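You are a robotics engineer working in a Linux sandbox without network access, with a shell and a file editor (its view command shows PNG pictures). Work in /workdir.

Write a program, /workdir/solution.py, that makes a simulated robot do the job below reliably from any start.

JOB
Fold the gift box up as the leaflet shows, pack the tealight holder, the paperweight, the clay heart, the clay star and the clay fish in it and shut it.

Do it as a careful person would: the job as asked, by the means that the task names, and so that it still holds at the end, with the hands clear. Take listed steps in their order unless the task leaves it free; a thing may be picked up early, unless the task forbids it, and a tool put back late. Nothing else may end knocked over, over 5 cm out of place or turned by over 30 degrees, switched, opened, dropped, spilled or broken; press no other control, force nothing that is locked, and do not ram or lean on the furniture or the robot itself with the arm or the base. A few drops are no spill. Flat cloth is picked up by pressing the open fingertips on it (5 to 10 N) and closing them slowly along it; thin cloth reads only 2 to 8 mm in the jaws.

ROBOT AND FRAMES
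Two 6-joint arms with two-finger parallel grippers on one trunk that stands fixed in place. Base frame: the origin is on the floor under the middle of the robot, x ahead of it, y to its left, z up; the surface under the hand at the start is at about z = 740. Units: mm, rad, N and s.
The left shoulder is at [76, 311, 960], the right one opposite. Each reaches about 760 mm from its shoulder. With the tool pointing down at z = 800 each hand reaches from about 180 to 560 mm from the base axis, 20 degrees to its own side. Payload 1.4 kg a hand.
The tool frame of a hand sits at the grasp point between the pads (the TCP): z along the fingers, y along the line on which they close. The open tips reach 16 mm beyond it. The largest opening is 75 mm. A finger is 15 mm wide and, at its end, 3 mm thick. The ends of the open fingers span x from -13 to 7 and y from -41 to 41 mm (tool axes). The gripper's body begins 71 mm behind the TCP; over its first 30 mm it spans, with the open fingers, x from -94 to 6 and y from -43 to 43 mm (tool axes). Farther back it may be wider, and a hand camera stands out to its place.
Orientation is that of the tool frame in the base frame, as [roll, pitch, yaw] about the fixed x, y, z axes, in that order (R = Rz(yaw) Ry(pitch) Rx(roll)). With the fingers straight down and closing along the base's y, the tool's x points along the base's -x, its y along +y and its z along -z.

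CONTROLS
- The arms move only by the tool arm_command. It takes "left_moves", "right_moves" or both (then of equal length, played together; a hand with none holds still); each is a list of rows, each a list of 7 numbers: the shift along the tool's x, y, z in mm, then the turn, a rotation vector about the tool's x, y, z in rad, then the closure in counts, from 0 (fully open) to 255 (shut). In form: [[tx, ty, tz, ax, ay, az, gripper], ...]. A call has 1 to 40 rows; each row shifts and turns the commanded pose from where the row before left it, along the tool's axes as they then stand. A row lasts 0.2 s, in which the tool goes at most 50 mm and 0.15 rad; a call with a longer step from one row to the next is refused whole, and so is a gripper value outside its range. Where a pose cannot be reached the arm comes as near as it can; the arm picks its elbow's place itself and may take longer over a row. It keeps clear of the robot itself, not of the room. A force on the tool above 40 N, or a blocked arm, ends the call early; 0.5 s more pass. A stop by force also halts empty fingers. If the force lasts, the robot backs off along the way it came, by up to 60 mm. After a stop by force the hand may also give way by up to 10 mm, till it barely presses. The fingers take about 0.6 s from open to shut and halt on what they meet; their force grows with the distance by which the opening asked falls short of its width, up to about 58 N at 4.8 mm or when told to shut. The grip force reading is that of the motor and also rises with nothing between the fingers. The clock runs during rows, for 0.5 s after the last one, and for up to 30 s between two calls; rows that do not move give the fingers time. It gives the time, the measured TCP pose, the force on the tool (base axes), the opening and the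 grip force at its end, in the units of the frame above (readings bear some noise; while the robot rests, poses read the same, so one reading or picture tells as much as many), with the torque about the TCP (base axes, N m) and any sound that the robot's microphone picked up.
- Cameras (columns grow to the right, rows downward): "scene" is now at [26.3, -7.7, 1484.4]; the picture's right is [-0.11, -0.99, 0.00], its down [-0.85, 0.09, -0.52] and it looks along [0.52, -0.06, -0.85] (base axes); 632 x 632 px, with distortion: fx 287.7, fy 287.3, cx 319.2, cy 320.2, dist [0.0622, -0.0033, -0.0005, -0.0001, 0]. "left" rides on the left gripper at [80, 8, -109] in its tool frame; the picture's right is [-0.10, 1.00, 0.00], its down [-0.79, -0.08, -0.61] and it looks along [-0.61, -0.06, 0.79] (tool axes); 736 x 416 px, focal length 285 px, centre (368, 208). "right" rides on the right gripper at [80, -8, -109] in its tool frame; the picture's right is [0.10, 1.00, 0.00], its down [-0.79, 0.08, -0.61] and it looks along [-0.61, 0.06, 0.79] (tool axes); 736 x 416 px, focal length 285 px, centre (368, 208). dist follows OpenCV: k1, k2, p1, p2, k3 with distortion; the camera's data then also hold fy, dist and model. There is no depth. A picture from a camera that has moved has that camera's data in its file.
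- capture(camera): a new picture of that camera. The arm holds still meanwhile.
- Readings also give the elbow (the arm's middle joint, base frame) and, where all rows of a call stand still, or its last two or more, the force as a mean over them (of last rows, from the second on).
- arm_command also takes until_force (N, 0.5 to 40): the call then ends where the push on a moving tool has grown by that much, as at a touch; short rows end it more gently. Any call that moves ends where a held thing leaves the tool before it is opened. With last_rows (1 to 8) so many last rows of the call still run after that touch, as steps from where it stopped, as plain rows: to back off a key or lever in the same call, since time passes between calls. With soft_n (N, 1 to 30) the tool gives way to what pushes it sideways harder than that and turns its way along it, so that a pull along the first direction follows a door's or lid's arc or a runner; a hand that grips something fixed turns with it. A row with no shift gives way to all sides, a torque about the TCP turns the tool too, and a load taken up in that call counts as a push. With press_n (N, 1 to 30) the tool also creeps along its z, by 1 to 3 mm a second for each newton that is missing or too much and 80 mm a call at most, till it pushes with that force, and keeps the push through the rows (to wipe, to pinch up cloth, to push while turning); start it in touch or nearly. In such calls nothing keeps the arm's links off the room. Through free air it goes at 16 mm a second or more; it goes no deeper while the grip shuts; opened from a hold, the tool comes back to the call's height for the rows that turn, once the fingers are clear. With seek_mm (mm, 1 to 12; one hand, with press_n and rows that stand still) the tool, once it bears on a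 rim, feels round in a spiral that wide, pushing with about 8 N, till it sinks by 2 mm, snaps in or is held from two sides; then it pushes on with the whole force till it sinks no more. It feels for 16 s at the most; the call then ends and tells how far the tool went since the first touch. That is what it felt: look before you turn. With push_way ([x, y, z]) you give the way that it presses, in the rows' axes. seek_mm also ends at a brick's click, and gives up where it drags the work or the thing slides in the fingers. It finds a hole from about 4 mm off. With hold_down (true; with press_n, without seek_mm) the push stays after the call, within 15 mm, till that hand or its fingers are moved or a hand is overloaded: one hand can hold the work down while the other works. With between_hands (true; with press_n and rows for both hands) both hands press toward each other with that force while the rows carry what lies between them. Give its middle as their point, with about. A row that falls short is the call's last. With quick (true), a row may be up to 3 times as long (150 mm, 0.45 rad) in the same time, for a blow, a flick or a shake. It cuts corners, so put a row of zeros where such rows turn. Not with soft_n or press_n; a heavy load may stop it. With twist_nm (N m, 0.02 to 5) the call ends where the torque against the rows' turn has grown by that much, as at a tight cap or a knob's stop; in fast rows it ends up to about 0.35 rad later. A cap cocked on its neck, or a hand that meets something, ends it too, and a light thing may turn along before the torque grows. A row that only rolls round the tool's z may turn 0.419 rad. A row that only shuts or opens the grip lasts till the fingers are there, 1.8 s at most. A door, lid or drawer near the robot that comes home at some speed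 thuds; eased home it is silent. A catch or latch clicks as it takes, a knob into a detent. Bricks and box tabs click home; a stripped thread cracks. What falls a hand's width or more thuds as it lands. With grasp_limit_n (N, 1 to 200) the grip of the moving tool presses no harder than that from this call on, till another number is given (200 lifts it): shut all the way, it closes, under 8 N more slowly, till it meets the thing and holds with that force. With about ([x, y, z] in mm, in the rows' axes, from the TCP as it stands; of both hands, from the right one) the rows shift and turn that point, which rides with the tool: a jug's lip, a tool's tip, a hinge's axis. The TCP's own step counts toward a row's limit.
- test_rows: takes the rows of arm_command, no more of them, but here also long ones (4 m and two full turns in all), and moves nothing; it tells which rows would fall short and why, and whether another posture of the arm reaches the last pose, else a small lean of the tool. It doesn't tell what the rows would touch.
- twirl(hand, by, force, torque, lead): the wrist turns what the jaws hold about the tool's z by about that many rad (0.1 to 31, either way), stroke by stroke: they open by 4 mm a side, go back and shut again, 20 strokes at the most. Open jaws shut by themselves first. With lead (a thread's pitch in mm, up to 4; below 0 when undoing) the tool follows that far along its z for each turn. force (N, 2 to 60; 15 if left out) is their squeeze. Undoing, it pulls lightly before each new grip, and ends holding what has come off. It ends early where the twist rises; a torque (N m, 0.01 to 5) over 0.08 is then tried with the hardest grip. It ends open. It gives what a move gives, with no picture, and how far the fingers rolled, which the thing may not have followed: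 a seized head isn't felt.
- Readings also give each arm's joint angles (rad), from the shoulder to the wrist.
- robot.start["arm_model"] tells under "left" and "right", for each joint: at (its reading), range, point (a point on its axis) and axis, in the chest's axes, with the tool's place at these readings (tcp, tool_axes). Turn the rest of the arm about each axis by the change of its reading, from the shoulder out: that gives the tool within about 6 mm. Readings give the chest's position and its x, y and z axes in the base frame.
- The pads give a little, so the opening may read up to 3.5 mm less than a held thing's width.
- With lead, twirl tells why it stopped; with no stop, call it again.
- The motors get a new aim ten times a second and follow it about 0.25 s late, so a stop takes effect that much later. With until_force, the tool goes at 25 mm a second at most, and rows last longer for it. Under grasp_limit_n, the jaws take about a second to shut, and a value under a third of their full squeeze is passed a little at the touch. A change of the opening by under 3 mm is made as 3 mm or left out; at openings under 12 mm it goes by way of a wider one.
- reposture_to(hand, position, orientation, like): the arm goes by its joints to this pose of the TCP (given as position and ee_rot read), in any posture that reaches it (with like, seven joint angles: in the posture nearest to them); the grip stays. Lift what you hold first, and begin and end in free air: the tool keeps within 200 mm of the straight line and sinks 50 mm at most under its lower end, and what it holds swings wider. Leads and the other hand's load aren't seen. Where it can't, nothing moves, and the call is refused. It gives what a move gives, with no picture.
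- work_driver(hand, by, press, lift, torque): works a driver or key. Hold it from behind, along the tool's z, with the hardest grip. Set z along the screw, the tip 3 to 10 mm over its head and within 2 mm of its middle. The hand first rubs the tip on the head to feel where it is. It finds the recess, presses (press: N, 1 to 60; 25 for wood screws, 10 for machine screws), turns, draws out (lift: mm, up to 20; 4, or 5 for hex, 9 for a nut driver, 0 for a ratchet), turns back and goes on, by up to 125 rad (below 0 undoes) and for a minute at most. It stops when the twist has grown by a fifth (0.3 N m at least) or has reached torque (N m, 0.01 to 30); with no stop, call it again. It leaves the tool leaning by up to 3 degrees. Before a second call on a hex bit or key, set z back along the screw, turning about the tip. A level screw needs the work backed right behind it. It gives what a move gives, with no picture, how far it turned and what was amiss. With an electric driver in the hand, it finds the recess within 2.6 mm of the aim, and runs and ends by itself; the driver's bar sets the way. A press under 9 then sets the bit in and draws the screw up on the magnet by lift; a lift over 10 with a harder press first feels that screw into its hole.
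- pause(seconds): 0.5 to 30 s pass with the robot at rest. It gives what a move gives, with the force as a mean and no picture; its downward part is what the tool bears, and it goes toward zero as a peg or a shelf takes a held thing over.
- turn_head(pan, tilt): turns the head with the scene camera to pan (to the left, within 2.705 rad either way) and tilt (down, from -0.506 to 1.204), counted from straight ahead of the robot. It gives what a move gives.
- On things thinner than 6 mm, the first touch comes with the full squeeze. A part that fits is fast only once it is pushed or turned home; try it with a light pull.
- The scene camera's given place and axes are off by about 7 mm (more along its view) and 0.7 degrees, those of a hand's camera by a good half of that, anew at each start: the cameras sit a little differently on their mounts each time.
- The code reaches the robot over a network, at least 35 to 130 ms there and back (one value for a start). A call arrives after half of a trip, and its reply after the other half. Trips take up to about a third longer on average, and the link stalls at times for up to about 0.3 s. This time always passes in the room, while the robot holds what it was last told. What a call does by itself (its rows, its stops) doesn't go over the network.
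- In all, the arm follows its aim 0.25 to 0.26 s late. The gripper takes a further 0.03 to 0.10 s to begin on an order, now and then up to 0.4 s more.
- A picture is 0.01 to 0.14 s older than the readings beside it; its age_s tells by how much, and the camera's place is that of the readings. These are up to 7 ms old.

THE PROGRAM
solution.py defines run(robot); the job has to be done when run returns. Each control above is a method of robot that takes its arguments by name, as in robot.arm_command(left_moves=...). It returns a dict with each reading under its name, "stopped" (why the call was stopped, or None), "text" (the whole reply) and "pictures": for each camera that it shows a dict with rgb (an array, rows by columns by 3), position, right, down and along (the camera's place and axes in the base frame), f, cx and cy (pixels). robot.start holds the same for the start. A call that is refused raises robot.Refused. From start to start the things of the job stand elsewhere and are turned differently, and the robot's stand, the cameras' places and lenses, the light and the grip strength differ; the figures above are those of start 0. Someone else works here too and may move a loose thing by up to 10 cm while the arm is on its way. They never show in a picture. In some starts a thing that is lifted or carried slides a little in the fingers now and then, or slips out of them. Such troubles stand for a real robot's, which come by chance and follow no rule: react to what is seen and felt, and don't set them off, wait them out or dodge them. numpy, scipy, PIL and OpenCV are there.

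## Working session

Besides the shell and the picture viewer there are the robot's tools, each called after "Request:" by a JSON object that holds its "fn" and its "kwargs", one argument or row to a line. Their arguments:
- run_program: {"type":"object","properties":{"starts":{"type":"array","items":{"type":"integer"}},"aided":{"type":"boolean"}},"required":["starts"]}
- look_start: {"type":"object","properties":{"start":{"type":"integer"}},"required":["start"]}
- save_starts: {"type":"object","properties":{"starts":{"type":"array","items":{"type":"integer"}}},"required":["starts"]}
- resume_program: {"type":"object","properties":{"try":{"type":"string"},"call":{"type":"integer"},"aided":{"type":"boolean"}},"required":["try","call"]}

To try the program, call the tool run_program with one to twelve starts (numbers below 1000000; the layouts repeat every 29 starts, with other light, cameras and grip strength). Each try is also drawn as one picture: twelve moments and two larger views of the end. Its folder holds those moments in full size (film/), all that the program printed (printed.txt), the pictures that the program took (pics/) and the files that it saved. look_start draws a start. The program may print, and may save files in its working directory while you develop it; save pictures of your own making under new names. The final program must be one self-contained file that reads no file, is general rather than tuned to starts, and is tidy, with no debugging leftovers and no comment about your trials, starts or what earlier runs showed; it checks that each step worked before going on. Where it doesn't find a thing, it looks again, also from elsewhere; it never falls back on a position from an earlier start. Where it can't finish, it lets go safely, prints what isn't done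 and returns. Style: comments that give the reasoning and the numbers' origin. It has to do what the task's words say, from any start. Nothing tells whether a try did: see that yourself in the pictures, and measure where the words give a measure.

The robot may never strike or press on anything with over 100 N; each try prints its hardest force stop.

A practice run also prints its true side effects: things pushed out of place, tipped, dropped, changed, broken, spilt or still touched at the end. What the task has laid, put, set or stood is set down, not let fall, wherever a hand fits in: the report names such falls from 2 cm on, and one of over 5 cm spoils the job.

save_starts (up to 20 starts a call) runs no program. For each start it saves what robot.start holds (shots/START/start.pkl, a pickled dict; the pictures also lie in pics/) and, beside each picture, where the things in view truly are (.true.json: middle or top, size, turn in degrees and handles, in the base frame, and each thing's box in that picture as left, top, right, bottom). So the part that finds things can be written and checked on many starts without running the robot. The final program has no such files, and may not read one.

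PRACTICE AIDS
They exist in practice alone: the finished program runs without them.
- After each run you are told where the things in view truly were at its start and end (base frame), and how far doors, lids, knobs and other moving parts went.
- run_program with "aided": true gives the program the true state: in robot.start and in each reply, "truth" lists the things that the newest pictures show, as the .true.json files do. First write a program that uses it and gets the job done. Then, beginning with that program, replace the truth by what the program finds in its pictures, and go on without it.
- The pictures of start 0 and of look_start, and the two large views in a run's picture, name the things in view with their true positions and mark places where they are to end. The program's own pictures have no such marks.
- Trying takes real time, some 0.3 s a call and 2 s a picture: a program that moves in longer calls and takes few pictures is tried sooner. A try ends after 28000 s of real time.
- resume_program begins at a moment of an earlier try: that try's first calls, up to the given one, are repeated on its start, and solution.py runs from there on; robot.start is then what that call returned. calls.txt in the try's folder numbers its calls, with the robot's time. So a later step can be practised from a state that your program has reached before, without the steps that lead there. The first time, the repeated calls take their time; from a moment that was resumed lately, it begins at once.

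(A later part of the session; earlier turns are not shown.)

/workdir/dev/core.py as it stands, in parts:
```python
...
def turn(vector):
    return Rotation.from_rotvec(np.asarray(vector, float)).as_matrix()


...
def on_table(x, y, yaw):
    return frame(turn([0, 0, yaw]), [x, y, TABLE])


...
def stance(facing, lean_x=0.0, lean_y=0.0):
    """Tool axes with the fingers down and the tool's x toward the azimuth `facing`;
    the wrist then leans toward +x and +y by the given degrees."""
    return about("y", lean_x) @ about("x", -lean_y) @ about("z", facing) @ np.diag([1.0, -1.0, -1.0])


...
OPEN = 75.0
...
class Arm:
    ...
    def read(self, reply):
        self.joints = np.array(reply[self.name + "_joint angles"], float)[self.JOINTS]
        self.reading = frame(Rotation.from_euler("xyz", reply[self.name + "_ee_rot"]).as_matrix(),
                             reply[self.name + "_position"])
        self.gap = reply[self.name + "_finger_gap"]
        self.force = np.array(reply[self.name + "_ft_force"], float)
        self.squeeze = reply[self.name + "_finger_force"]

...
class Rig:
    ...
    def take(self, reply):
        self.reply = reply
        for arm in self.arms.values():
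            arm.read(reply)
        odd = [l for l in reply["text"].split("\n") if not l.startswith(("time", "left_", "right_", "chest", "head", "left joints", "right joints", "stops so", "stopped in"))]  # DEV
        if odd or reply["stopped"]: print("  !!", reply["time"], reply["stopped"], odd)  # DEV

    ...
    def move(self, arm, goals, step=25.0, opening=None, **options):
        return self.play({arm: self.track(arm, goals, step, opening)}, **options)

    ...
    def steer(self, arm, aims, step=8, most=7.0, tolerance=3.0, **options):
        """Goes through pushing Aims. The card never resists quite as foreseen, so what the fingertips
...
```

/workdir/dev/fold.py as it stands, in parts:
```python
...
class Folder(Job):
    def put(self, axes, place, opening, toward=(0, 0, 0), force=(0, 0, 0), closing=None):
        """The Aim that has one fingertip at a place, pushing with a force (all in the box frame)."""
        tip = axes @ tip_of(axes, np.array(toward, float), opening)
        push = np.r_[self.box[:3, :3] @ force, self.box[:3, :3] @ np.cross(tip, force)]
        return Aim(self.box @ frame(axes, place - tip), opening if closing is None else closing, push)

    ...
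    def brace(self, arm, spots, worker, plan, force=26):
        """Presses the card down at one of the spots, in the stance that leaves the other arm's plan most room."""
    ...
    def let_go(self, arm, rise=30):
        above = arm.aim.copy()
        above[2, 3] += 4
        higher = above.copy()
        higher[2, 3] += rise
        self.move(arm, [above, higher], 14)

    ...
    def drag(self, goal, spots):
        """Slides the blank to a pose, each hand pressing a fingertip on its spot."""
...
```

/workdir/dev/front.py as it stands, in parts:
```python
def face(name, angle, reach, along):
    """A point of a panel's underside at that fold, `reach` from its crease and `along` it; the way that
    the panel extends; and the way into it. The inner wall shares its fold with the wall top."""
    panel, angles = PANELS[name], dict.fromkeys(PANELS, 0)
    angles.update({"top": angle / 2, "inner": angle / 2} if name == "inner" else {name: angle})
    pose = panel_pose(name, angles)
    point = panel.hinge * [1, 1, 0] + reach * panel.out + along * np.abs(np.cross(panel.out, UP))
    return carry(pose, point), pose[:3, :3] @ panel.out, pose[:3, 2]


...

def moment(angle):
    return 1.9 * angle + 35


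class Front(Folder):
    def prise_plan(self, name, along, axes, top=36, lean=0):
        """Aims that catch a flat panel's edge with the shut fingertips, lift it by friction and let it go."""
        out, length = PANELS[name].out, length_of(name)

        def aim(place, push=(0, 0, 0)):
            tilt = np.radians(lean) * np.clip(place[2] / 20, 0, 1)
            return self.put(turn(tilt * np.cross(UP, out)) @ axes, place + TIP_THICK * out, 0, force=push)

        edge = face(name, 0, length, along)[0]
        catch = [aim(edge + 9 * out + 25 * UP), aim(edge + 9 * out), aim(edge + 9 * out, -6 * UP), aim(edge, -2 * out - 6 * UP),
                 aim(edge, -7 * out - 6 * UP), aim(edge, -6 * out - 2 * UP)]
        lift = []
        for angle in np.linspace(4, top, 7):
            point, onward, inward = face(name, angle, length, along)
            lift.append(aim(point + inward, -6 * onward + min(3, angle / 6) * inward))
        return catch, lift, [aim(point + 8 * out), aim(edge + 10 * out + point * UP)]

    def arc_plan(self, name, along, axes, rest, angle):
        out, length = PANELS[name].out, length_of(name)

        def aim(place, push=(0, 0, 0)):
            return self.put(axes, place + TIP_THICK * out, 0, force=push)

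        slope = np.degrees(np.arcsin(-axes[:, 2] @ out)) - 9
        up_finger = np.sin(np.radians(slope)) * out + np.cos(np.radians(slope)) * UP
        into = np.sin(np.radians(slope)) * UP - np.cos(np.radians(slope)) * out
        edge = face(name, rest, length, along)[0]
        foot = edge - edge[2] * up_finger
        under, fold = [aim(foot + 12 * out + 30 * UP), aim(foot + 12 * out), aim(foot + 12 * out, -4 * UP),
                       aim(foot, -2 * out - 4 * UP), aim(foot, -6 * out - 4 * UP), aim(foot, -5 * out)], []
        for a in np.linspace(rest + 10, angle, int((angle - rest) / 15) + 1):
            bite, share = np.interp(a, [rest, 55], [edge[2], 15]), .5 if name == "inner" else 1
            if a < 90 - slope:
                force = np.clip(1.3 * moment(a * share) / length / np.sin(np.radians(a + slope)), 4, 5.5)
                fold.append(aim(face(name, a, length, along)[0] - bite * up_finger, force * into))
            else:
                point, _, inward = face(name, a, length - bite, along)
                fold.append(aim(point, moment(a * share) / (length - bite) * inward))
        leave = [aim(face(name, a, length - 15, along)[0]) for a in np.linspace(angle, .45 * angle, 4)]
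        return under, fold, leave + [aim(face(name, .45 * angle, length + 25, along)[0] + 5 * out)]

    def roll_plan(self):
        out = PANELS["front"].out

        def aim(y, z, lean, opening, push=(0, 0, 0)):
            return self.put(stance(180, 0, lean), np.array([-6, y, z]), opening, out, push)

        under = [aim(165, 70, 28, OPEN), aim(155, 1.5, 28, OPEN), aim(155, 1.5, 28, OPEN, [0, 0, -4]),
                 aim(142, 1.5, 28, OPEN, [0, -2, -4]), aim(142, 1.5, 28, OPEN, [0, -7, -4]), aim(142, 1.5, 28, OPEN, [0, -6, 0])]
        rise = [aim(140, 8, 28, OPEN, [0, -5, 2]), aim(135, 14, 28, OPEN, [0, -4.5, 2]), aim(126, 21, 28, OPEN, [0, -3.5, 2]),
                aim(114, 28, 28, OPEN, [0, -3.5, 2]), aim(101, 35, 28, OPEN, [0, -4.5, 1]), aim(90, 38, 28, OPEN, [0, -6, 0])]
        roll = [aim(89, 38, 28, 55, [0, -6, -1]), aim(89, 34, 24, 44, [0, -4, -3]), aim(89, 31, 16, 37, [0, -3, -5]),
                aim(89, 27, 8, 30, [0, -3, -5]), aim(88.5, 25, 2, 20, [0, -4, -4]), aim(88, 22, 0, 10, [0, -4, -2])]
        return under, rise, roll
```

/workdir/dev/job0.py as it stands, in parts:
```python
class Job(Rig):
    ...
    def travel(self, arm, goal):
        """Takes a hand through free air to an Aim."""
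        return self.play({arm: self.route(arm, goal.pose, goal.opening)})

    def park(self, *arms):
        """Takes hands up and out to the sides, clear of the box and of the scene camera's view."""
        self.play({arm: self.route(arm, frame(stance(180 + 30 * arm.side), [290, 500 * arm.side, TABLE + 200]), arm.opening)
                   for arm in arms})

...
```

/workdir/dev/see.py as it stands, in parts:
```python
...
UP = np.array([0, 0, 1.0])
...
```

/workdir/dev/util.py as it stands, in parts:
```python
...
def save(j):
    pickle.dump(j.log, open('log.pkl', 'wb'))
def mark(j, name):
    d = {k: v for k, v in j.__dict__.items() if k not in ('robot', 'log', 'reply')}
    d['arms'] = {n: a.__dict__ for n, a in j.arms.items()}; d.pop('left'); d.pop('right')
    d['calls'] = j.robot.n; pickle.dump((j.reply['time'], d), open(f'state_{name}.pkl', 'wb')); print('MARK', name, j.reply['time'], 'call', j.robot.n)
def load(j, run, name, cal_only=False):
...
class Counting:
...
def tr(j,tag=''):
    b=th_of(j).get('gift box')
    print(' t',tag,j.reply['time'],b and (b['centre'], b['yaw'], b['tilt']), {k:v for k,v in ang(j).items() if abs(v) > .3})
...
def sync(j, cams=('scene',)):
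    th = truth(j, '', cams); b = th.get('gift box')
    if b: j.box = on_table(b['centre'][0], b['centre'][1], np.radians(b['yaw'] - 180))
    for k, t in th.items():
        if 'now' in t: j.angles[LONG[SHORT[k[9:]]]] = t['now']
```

View /workdir/tmp/m.png

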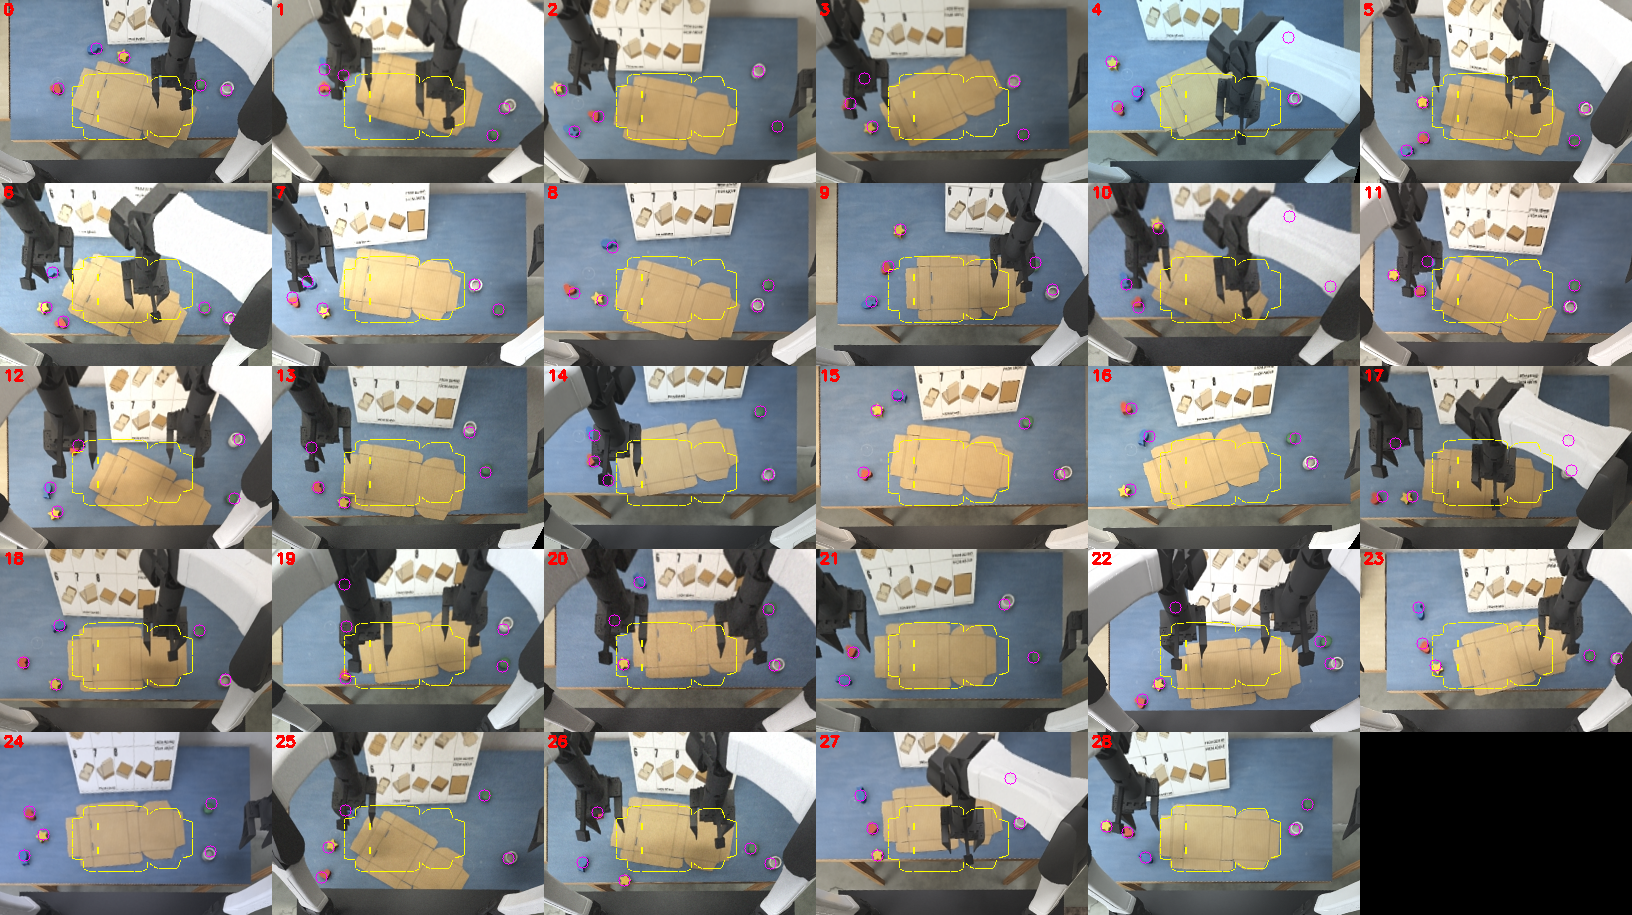

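```bash
cd /workdir && python - <<'E'
s=open('dev/front.py').read()
a=s.index('def moment(angle)');b=s.index('class Front')
s=s[:a]+'MOMENT = 190.0       # N mm that a crease takes once it has given; a fresh one takes 240\n\n\n'+s[b:]
s=s.replace("top=36, lean=0):","top=36):").replace('''            tilt = np.radians(lean) * np.clip(place[2] / 20, 0, 1)
            return self.put(turn(tilt * np.cross(UP, out)) @ axes, place''','''            return self.put(axes, place''')
s=s.replace("aim(edge, -7 * out - 6 * UP), aim(edge, -6 * out - 2 * UP)]","aim(edge, -8 * out - 6 * UP), aim(edge, -8 * out - 2 * UP)]")
s=s.replace("-6 * onward + min(3, angle / 6) * inward","-7.5 * onward + min(1, angle / 18) * MOMENT / length * inward")
s=s.replace('''            bite, share = np.interp(a, [rest, 55], [edge[2], 15]), .5 if name == "inner" else 1''','''            bite = np.interp(a + slope, [40, 75], [edge[2], 15])''')
s=s.replace('''                force = np.clip(1.3 * moment(a * share) / length / np.sin(np.radians(a + slope)), 4, 5.5)
                fold.append(aim(face(name, a, length, along)[0] - bite * up_finger, force * into))''','''                point, onward, inward = face(name, a, length, along)
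                fold.append(aim(point - bite * up_finger, MOMENT / length * inward - np.interp(a + slope, [30, 70], [5, 0]) * onward))''')
s=s.replace("moment(a * share) / (length - bite) * inward","MOMENT / (length - bite) * inward")
s=s.replace('''angles.update({"top": angle / 2, "inner": angle / 2} if name == "inner" else {name: angle})''','''angles.update({"top": angle - min(angle / 2, 10), "inner": min(angle / 2, 10)} if name == "inner" else {name: angle})''')
a=s.index('        rise = [aim(140');b=s.index('        roll = [aim(89')
s=s[:a]+'''        rise = []
        for angle, radius in ((8, 54), (18, 53), (30, 52), (45, 47), (60, 40), (74, 37), (86, 37)):
            point, onward, inward = face("front", angle, radius, 0)
            rise.append(aim(point[1], point[2], 28, OPEN, MOMENT / radius * inward - np.interp(angle, [10, 45], [5, 0]) * onward))
'''+s[b:]
s+='''
    def fold_panel(self, name, arm, along, upright, leaning, holder, spots, angle, top=40, dwell=5):
        catch, lift, drop = self.prise_plan(name, along, upright, top)
        under, fold, leave = self.arc_plan(name, along, leaning, 10, angle)
        self.travel(arm, catch[0])
        self.brace(holder, spots, arm, catch + lift + fold)
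        self.move(arm, catch, 8)
        self.move(arm, lift, 3); tr(self, "lift")
        self.move(arm, drop, 10); tr(self, "rest")
        self.move(arm, under, 9)
        self.steer(arm, fold, most=3.5); tr(self, "fold")
        self.take(self.robot.pause(seconds=dwell))
        self.move(arm, leave, 14); tr(self, "left")
        self.let_go(holder)
'''
open('dev/front.py','w').write(s)
E
cat > dev/e14.py <<'E'
def run(robot):
    j=Front(Counting(robot));L,R=j.left,j.right;load(j,'007','cal');sync(j)
    j.drag(on_table(385,50,np.radians(-3)),{L:(0,112),R:(0,-220)});sync(j);mark(j,'drag')
    j.loud=('ns',)
    j.fold_panel('near side',L,20,stance(90,-2,22),stance(90,-20,22),R,[(40,-20),(60,-40)],143,dwell=5);sync(j,('left',))
    j.loud=('fs',)
    j.fold_panel('far side',L,20,stance(90,2,22),stance(90,8,22),R,[(-40,-20),(-60,-40)],143,dwell=15);sync(j,('left',))
    j.park(R);mark(j,'sides')
    save(j)
E
dev/mk.sh core.py see.py job0.py fold.py front.py util.py e14.py
```

```text
(no output)
```

Request:
{"fn": "resume_program", "kwargs": {
  "try": "runs/007_start18",
  "call": 47,
  "aided": true
}}

```text
start 18: the program crashed; ended at 155 s after 23 calls; force stops 0; side effects: gift is still touched; picture: runs/039_start18/film.png
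truly, at the start (base frame, mm): gift box middle [412.0, 99.0, 741.0], turned -178.0 degrees; tealight holder middle [312.0, -414.0, 749.0], turned 127.0 degrees; gift box inside top [412.0, 97.0, 743.0], turned -178.0 degrees; paperweight middle [535.0, -299.0, 749.0], turned -63.0 degrees; clay heart middle [388.0, 496.0, 748.0], turned 177.0 degrees; clay star middle [292.0, 346.0, 748.0], turned -171.0 degrees; clay fish middle [554.0, 331.0, 748.0], turned 111.0 degrees; gift box right lid wing middle [307.0, -127.0, 741.0], turned to 0.0 degrees (shut 90.0, open 0.0); gift box right back ear middle [294.0, -17.0, 741.0], turned to 0.0 degrees (shut 90.0, open 0.0); gift box lid middle [419.0, -121.0, 741.0], turned to 0.0 degrees (shut 90.0, open 0.0); gift box back wall middle [416.0, -14.0, 741.0], turned to -0.0 degrees (shut 90.0, open 0.0); gift box lid flap middle [422.0, -223.0, 741.0], turned to 0.0 degrees (shut 90.0, open 0.0); gift box right side middle [290.0, 95.0, 741.0], turned to 0.0 degrees (shut 90.0, open 0.0); gift box left lid wing middle [531.0, -120.0, 741.0], turned to 0.0 degrees (shut 90.0, open 0.0); gift box left back ear middle [538.0, -9.0, 741.0], turned to 0.0 degrees (shut 90.0, open 0.0); gift box left side middle [534.0, 102.0, 741.0], turned to 0.0 degrees (shut 90.0, open 0.0)
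truly, at the end (base frame, mm): gift box middle [384.0, 56.0, 741.0], turned 177.0 degrees; tealight holder middle [312.0, -414.0, 749.0], turned 127.0 degrees; gift box inside top [384.0, 54.0, 743.0], turned 177.0 degrees; clay heart middle [388.0, 496.0, 748.0], turned 177.0 degrees; clay star middle [292.0, 346.0, 748.0], turned -171.0 degrees; clay fish middle [554.0, 331.0, 748.0], turned 111.0 degrees; gift box right side middle [262.0, 62.0, 742.0], turned to 0.1 degrees (shut 90.0, open 0.0); gift box left side middle [506.0, 49.0, 742.0], turned to 0.2 degrees (shut 90.0, open 0.0); gift box left back ear middle [500.0, -62.0, 742.0], turned to 0.1 degrees (shut 90.0, open 0.0); gift box back wall middle [378.0, -57.0, 742.0], turned to 0.1 degrees (shut 90.0, open 0.0); gift box right front ear middle [268.0, 174.0, 742.0], turned to 0.0 degrees (shut 90.0, open 0.0); gift box right back ear middle [257.0, -50.0, 742.0], turned to 0.1 degrees (shut 90.0, open 0.0); gift box left front ear middle [512.0, 161.0, 742.0], turned to 0.1 degrees (shut 90.0, open 0.0); gift box front wall middle [390.0, 168.0, 742.0], turned to 0.1 degrees (shut 90.0, open 0.0); gift box left lid wing middle [484.0, -173.0, 742.0], turned to 0.2 degrees (shut 90.0, open 0.0); gift box lid middle [373.0, -163.0, 742.0], turned to -0.1 degrees (shut 90.0, open 0.0)
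truly, parts that move: gift box right lid wing turns from 90 (shut) to 0 (open) degrees: 0 at the start, 0 to 0.2 on the way, 0.2 at the end; gift box right back ear turns from 90 (shut) to 0 (open) degrees: 0 at the start, 0 to 0.1 on the way, 0.1 at the end; gift box lid turns from 90 (shut) to 0 (open) degrees: 0 at the start, -0.1 to 0.1 on the way, -0.1 at the end; gift box back wall turns from 90 (shut) to 0 (open) degrees: -0 at the start, -0.1 to 0.1 on the way, 0.1 at the end; gift box lid flap turns from 90 (shut) to 0 (open) degrees: 0 at the start, 0 to 0.3 on the way, 0.3 at the end; gift box right side turns from 90 (shut) to 0 (open) degrees: 0 at the start, 0 to 0.1 on the way, 0.1 at the end; gift box left lid wing turns from 90 (shut) to 0 (open) degrees: 0 at the start, 0 to 0.2 on the way, 0.2 at the end; gift box left back ear turns from 90 (shut) to 0 (open) degrees: 0 at the start, 0 to 0.1 on the way, 0.1 at the end
Traceback (most recent call last):
  File "solution.py", line 1013, in run
    j.fold_panel('near side',L,20,stance(90,-2,22),stance(90,-20,22),R,[(40,-20),(60,-40)],143,dwell=5);sync(j,('left',))
    ~~~~~~~~~~~~^^^^^^^^^^^^^^^^^^^^^^^^^^^^^^^^^^^^^^^^^^^^^^^^^^^^^^^^^^^^^^^^^^^^^^^^^^^^^^^^^^^^^^^
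  File "solution.py", line 946, in fold_panel
    self.steer(arm, fold, most=3.5); tr(self, "fold")
    ~~~~~~~~~~^^^^^^^^^^^^^^^^^^^^^
  File "solution.py", line 316, in steer
    if not self.move(arm, aim._replace(push=aim.push + np.r_[extra, np.cross(lever, extra)]), step, **options):
           ~~~~~~~~~^^^^^^^^^^^^^^^^^^^^^^^^^^^^^^^^^^^^^^^^^^^^^^^^^^^^^^^^^^^^^^^^^^^^^^^^^^^^^^^^^^^^^^^^^^
  File "solution.py", line 289, in move
    return self.play({arm: self.track(arm, goals, step, opening)}, **options)
           ~~~~~~~~~^^^^^^^^^^^^^^^^^^^^^^^^^^^^^^^^^^^^^^^^^^^^^^^^^^^^^^^^^
  File "solution.py", line 265, in play
    if self.fails > 2: save(self); raise Trouble("DEV abort")  # DEV
                                   ^^^^^^^^^^^^^^^^^^^^^^^^^^
<run_path>.Trouble: DEV abort
```

```bash
cd /workdir && dev/o
```

```text
13:03
 T  ([412.0, 99.0, 741.0], -178.0, 0) {}
 t  110.4 ([383.0, 57.0, 742.0], 178.0, 0) {}
[array([ 6.2, -2.3,  0. ]), array([-1.4,  3. ,  0. ])]
 t  112.0 ([389.0, 58.0, 742.0], 177.0, 0) {}
[array([-5.7, -6. ,  0. ]), array([-0.6, -0.9,  0. ])]
 t  113.8 ([384.0, 56.0, 742.0], 178.0, 0) {}
[array([6.3, 4.5, 0. ]), array([0.2, 3. , 0. ])]
 t  116.0 ([392.0, 62.0, 742.0], 176.0, 0) {}
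[array([-5.6, -9.1,  0. ]), array([-1., -4.,  0.])]
 t  118.3 ([383.0, 55.0, 742.0], 178.0, 0) {}
 T  ([382.0, 55.0, 742.0], 178.0, 0) {}
MARK drag 128.8 call 61
brace 39 (60, -40) (60, -18, 20, array([  54.,   45., 2997.,  191.,   43.]))
  !! 145.4 None ["left hand out of reach, approached as far as the arm can: row 7 (row 7: the arm would meet the robot's body; short by 8.0 mm and 0.035 rad)"]
 t lift 150.0 ([384.0, 56.0, 741.0], 177.0, 0) {}
 t rest 151.6 ([384.0, 56.0, 741.0], 177.0, 0) {}
  !! 152.6 None ["left hand out of reach, approached as far as the arm can: row 2 (row 2: the arm would meet the robot's body; short by 2.0 mm and 0.07 rad)"]
   s [-147.    14.    11.1] miss [-32.8  14.5 -24.1] F [ 6.  -0.   1.8] 0.0 32.2 ns=0.1 
  !! 155.0 None ["left hand out of reach, approached as far as the arm can: row 2 (row 2: the arm would meet the robot's body; short by 12.0 mm and 0.052 rad)"]
           ~~~~~~~~~^^^^^^^^^^^^^^^^^^^^^^^^^^^^^^^^^^^^^^^^^^^^^^^^^^^^^^^^^^^^^^^^^^^^^^^^^^^^^^^^^^^^^^^^^^
  File "solution.py", line 289, in move
    return self.play({arm: self.track(arm, goals, step, opening)}, **options)
           ~~~~~~~~~^^^^^^^^^^^^^^^^^^^^^^^^^^^^^^^^^^^^^^^^^^^^^^^^^^^^^^^^^
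  File "solution.py", line 265, in play
    if self.fails > 2: save(self); raise Trouble("DEV abort")  # DEV
                                   ^^^^^^^^^^^^^^^^^^^^^^^^^^
<run_path>.Trouble: DEV abort
```

```bash
cd /workdir && wc -l dev/*.py
```

```text
   62 dev/base.py
  333 dev/core.py
   15 dev/e10.py
   11 dev/e11.py
    8 dev/e12.py
   21 dev/e13.py
    9 dev/e14.py
   21 dev/e2.py
   25 dev/e3.py
   17 dev/e4.py
   22 dev/e5.py
   17 dev/e6.py
   21 dev/e7.py
   27 dev/e8.py
   17 dev/e9.py
    6 dev/film.py
  171 dev/fold.py
   90 dev/front.py
   91 dev/job0.py
   15 dev/mont.py
  264 dev/see.py
   59 dev/util.py
   76 dev/vis.py
 1398 total
```

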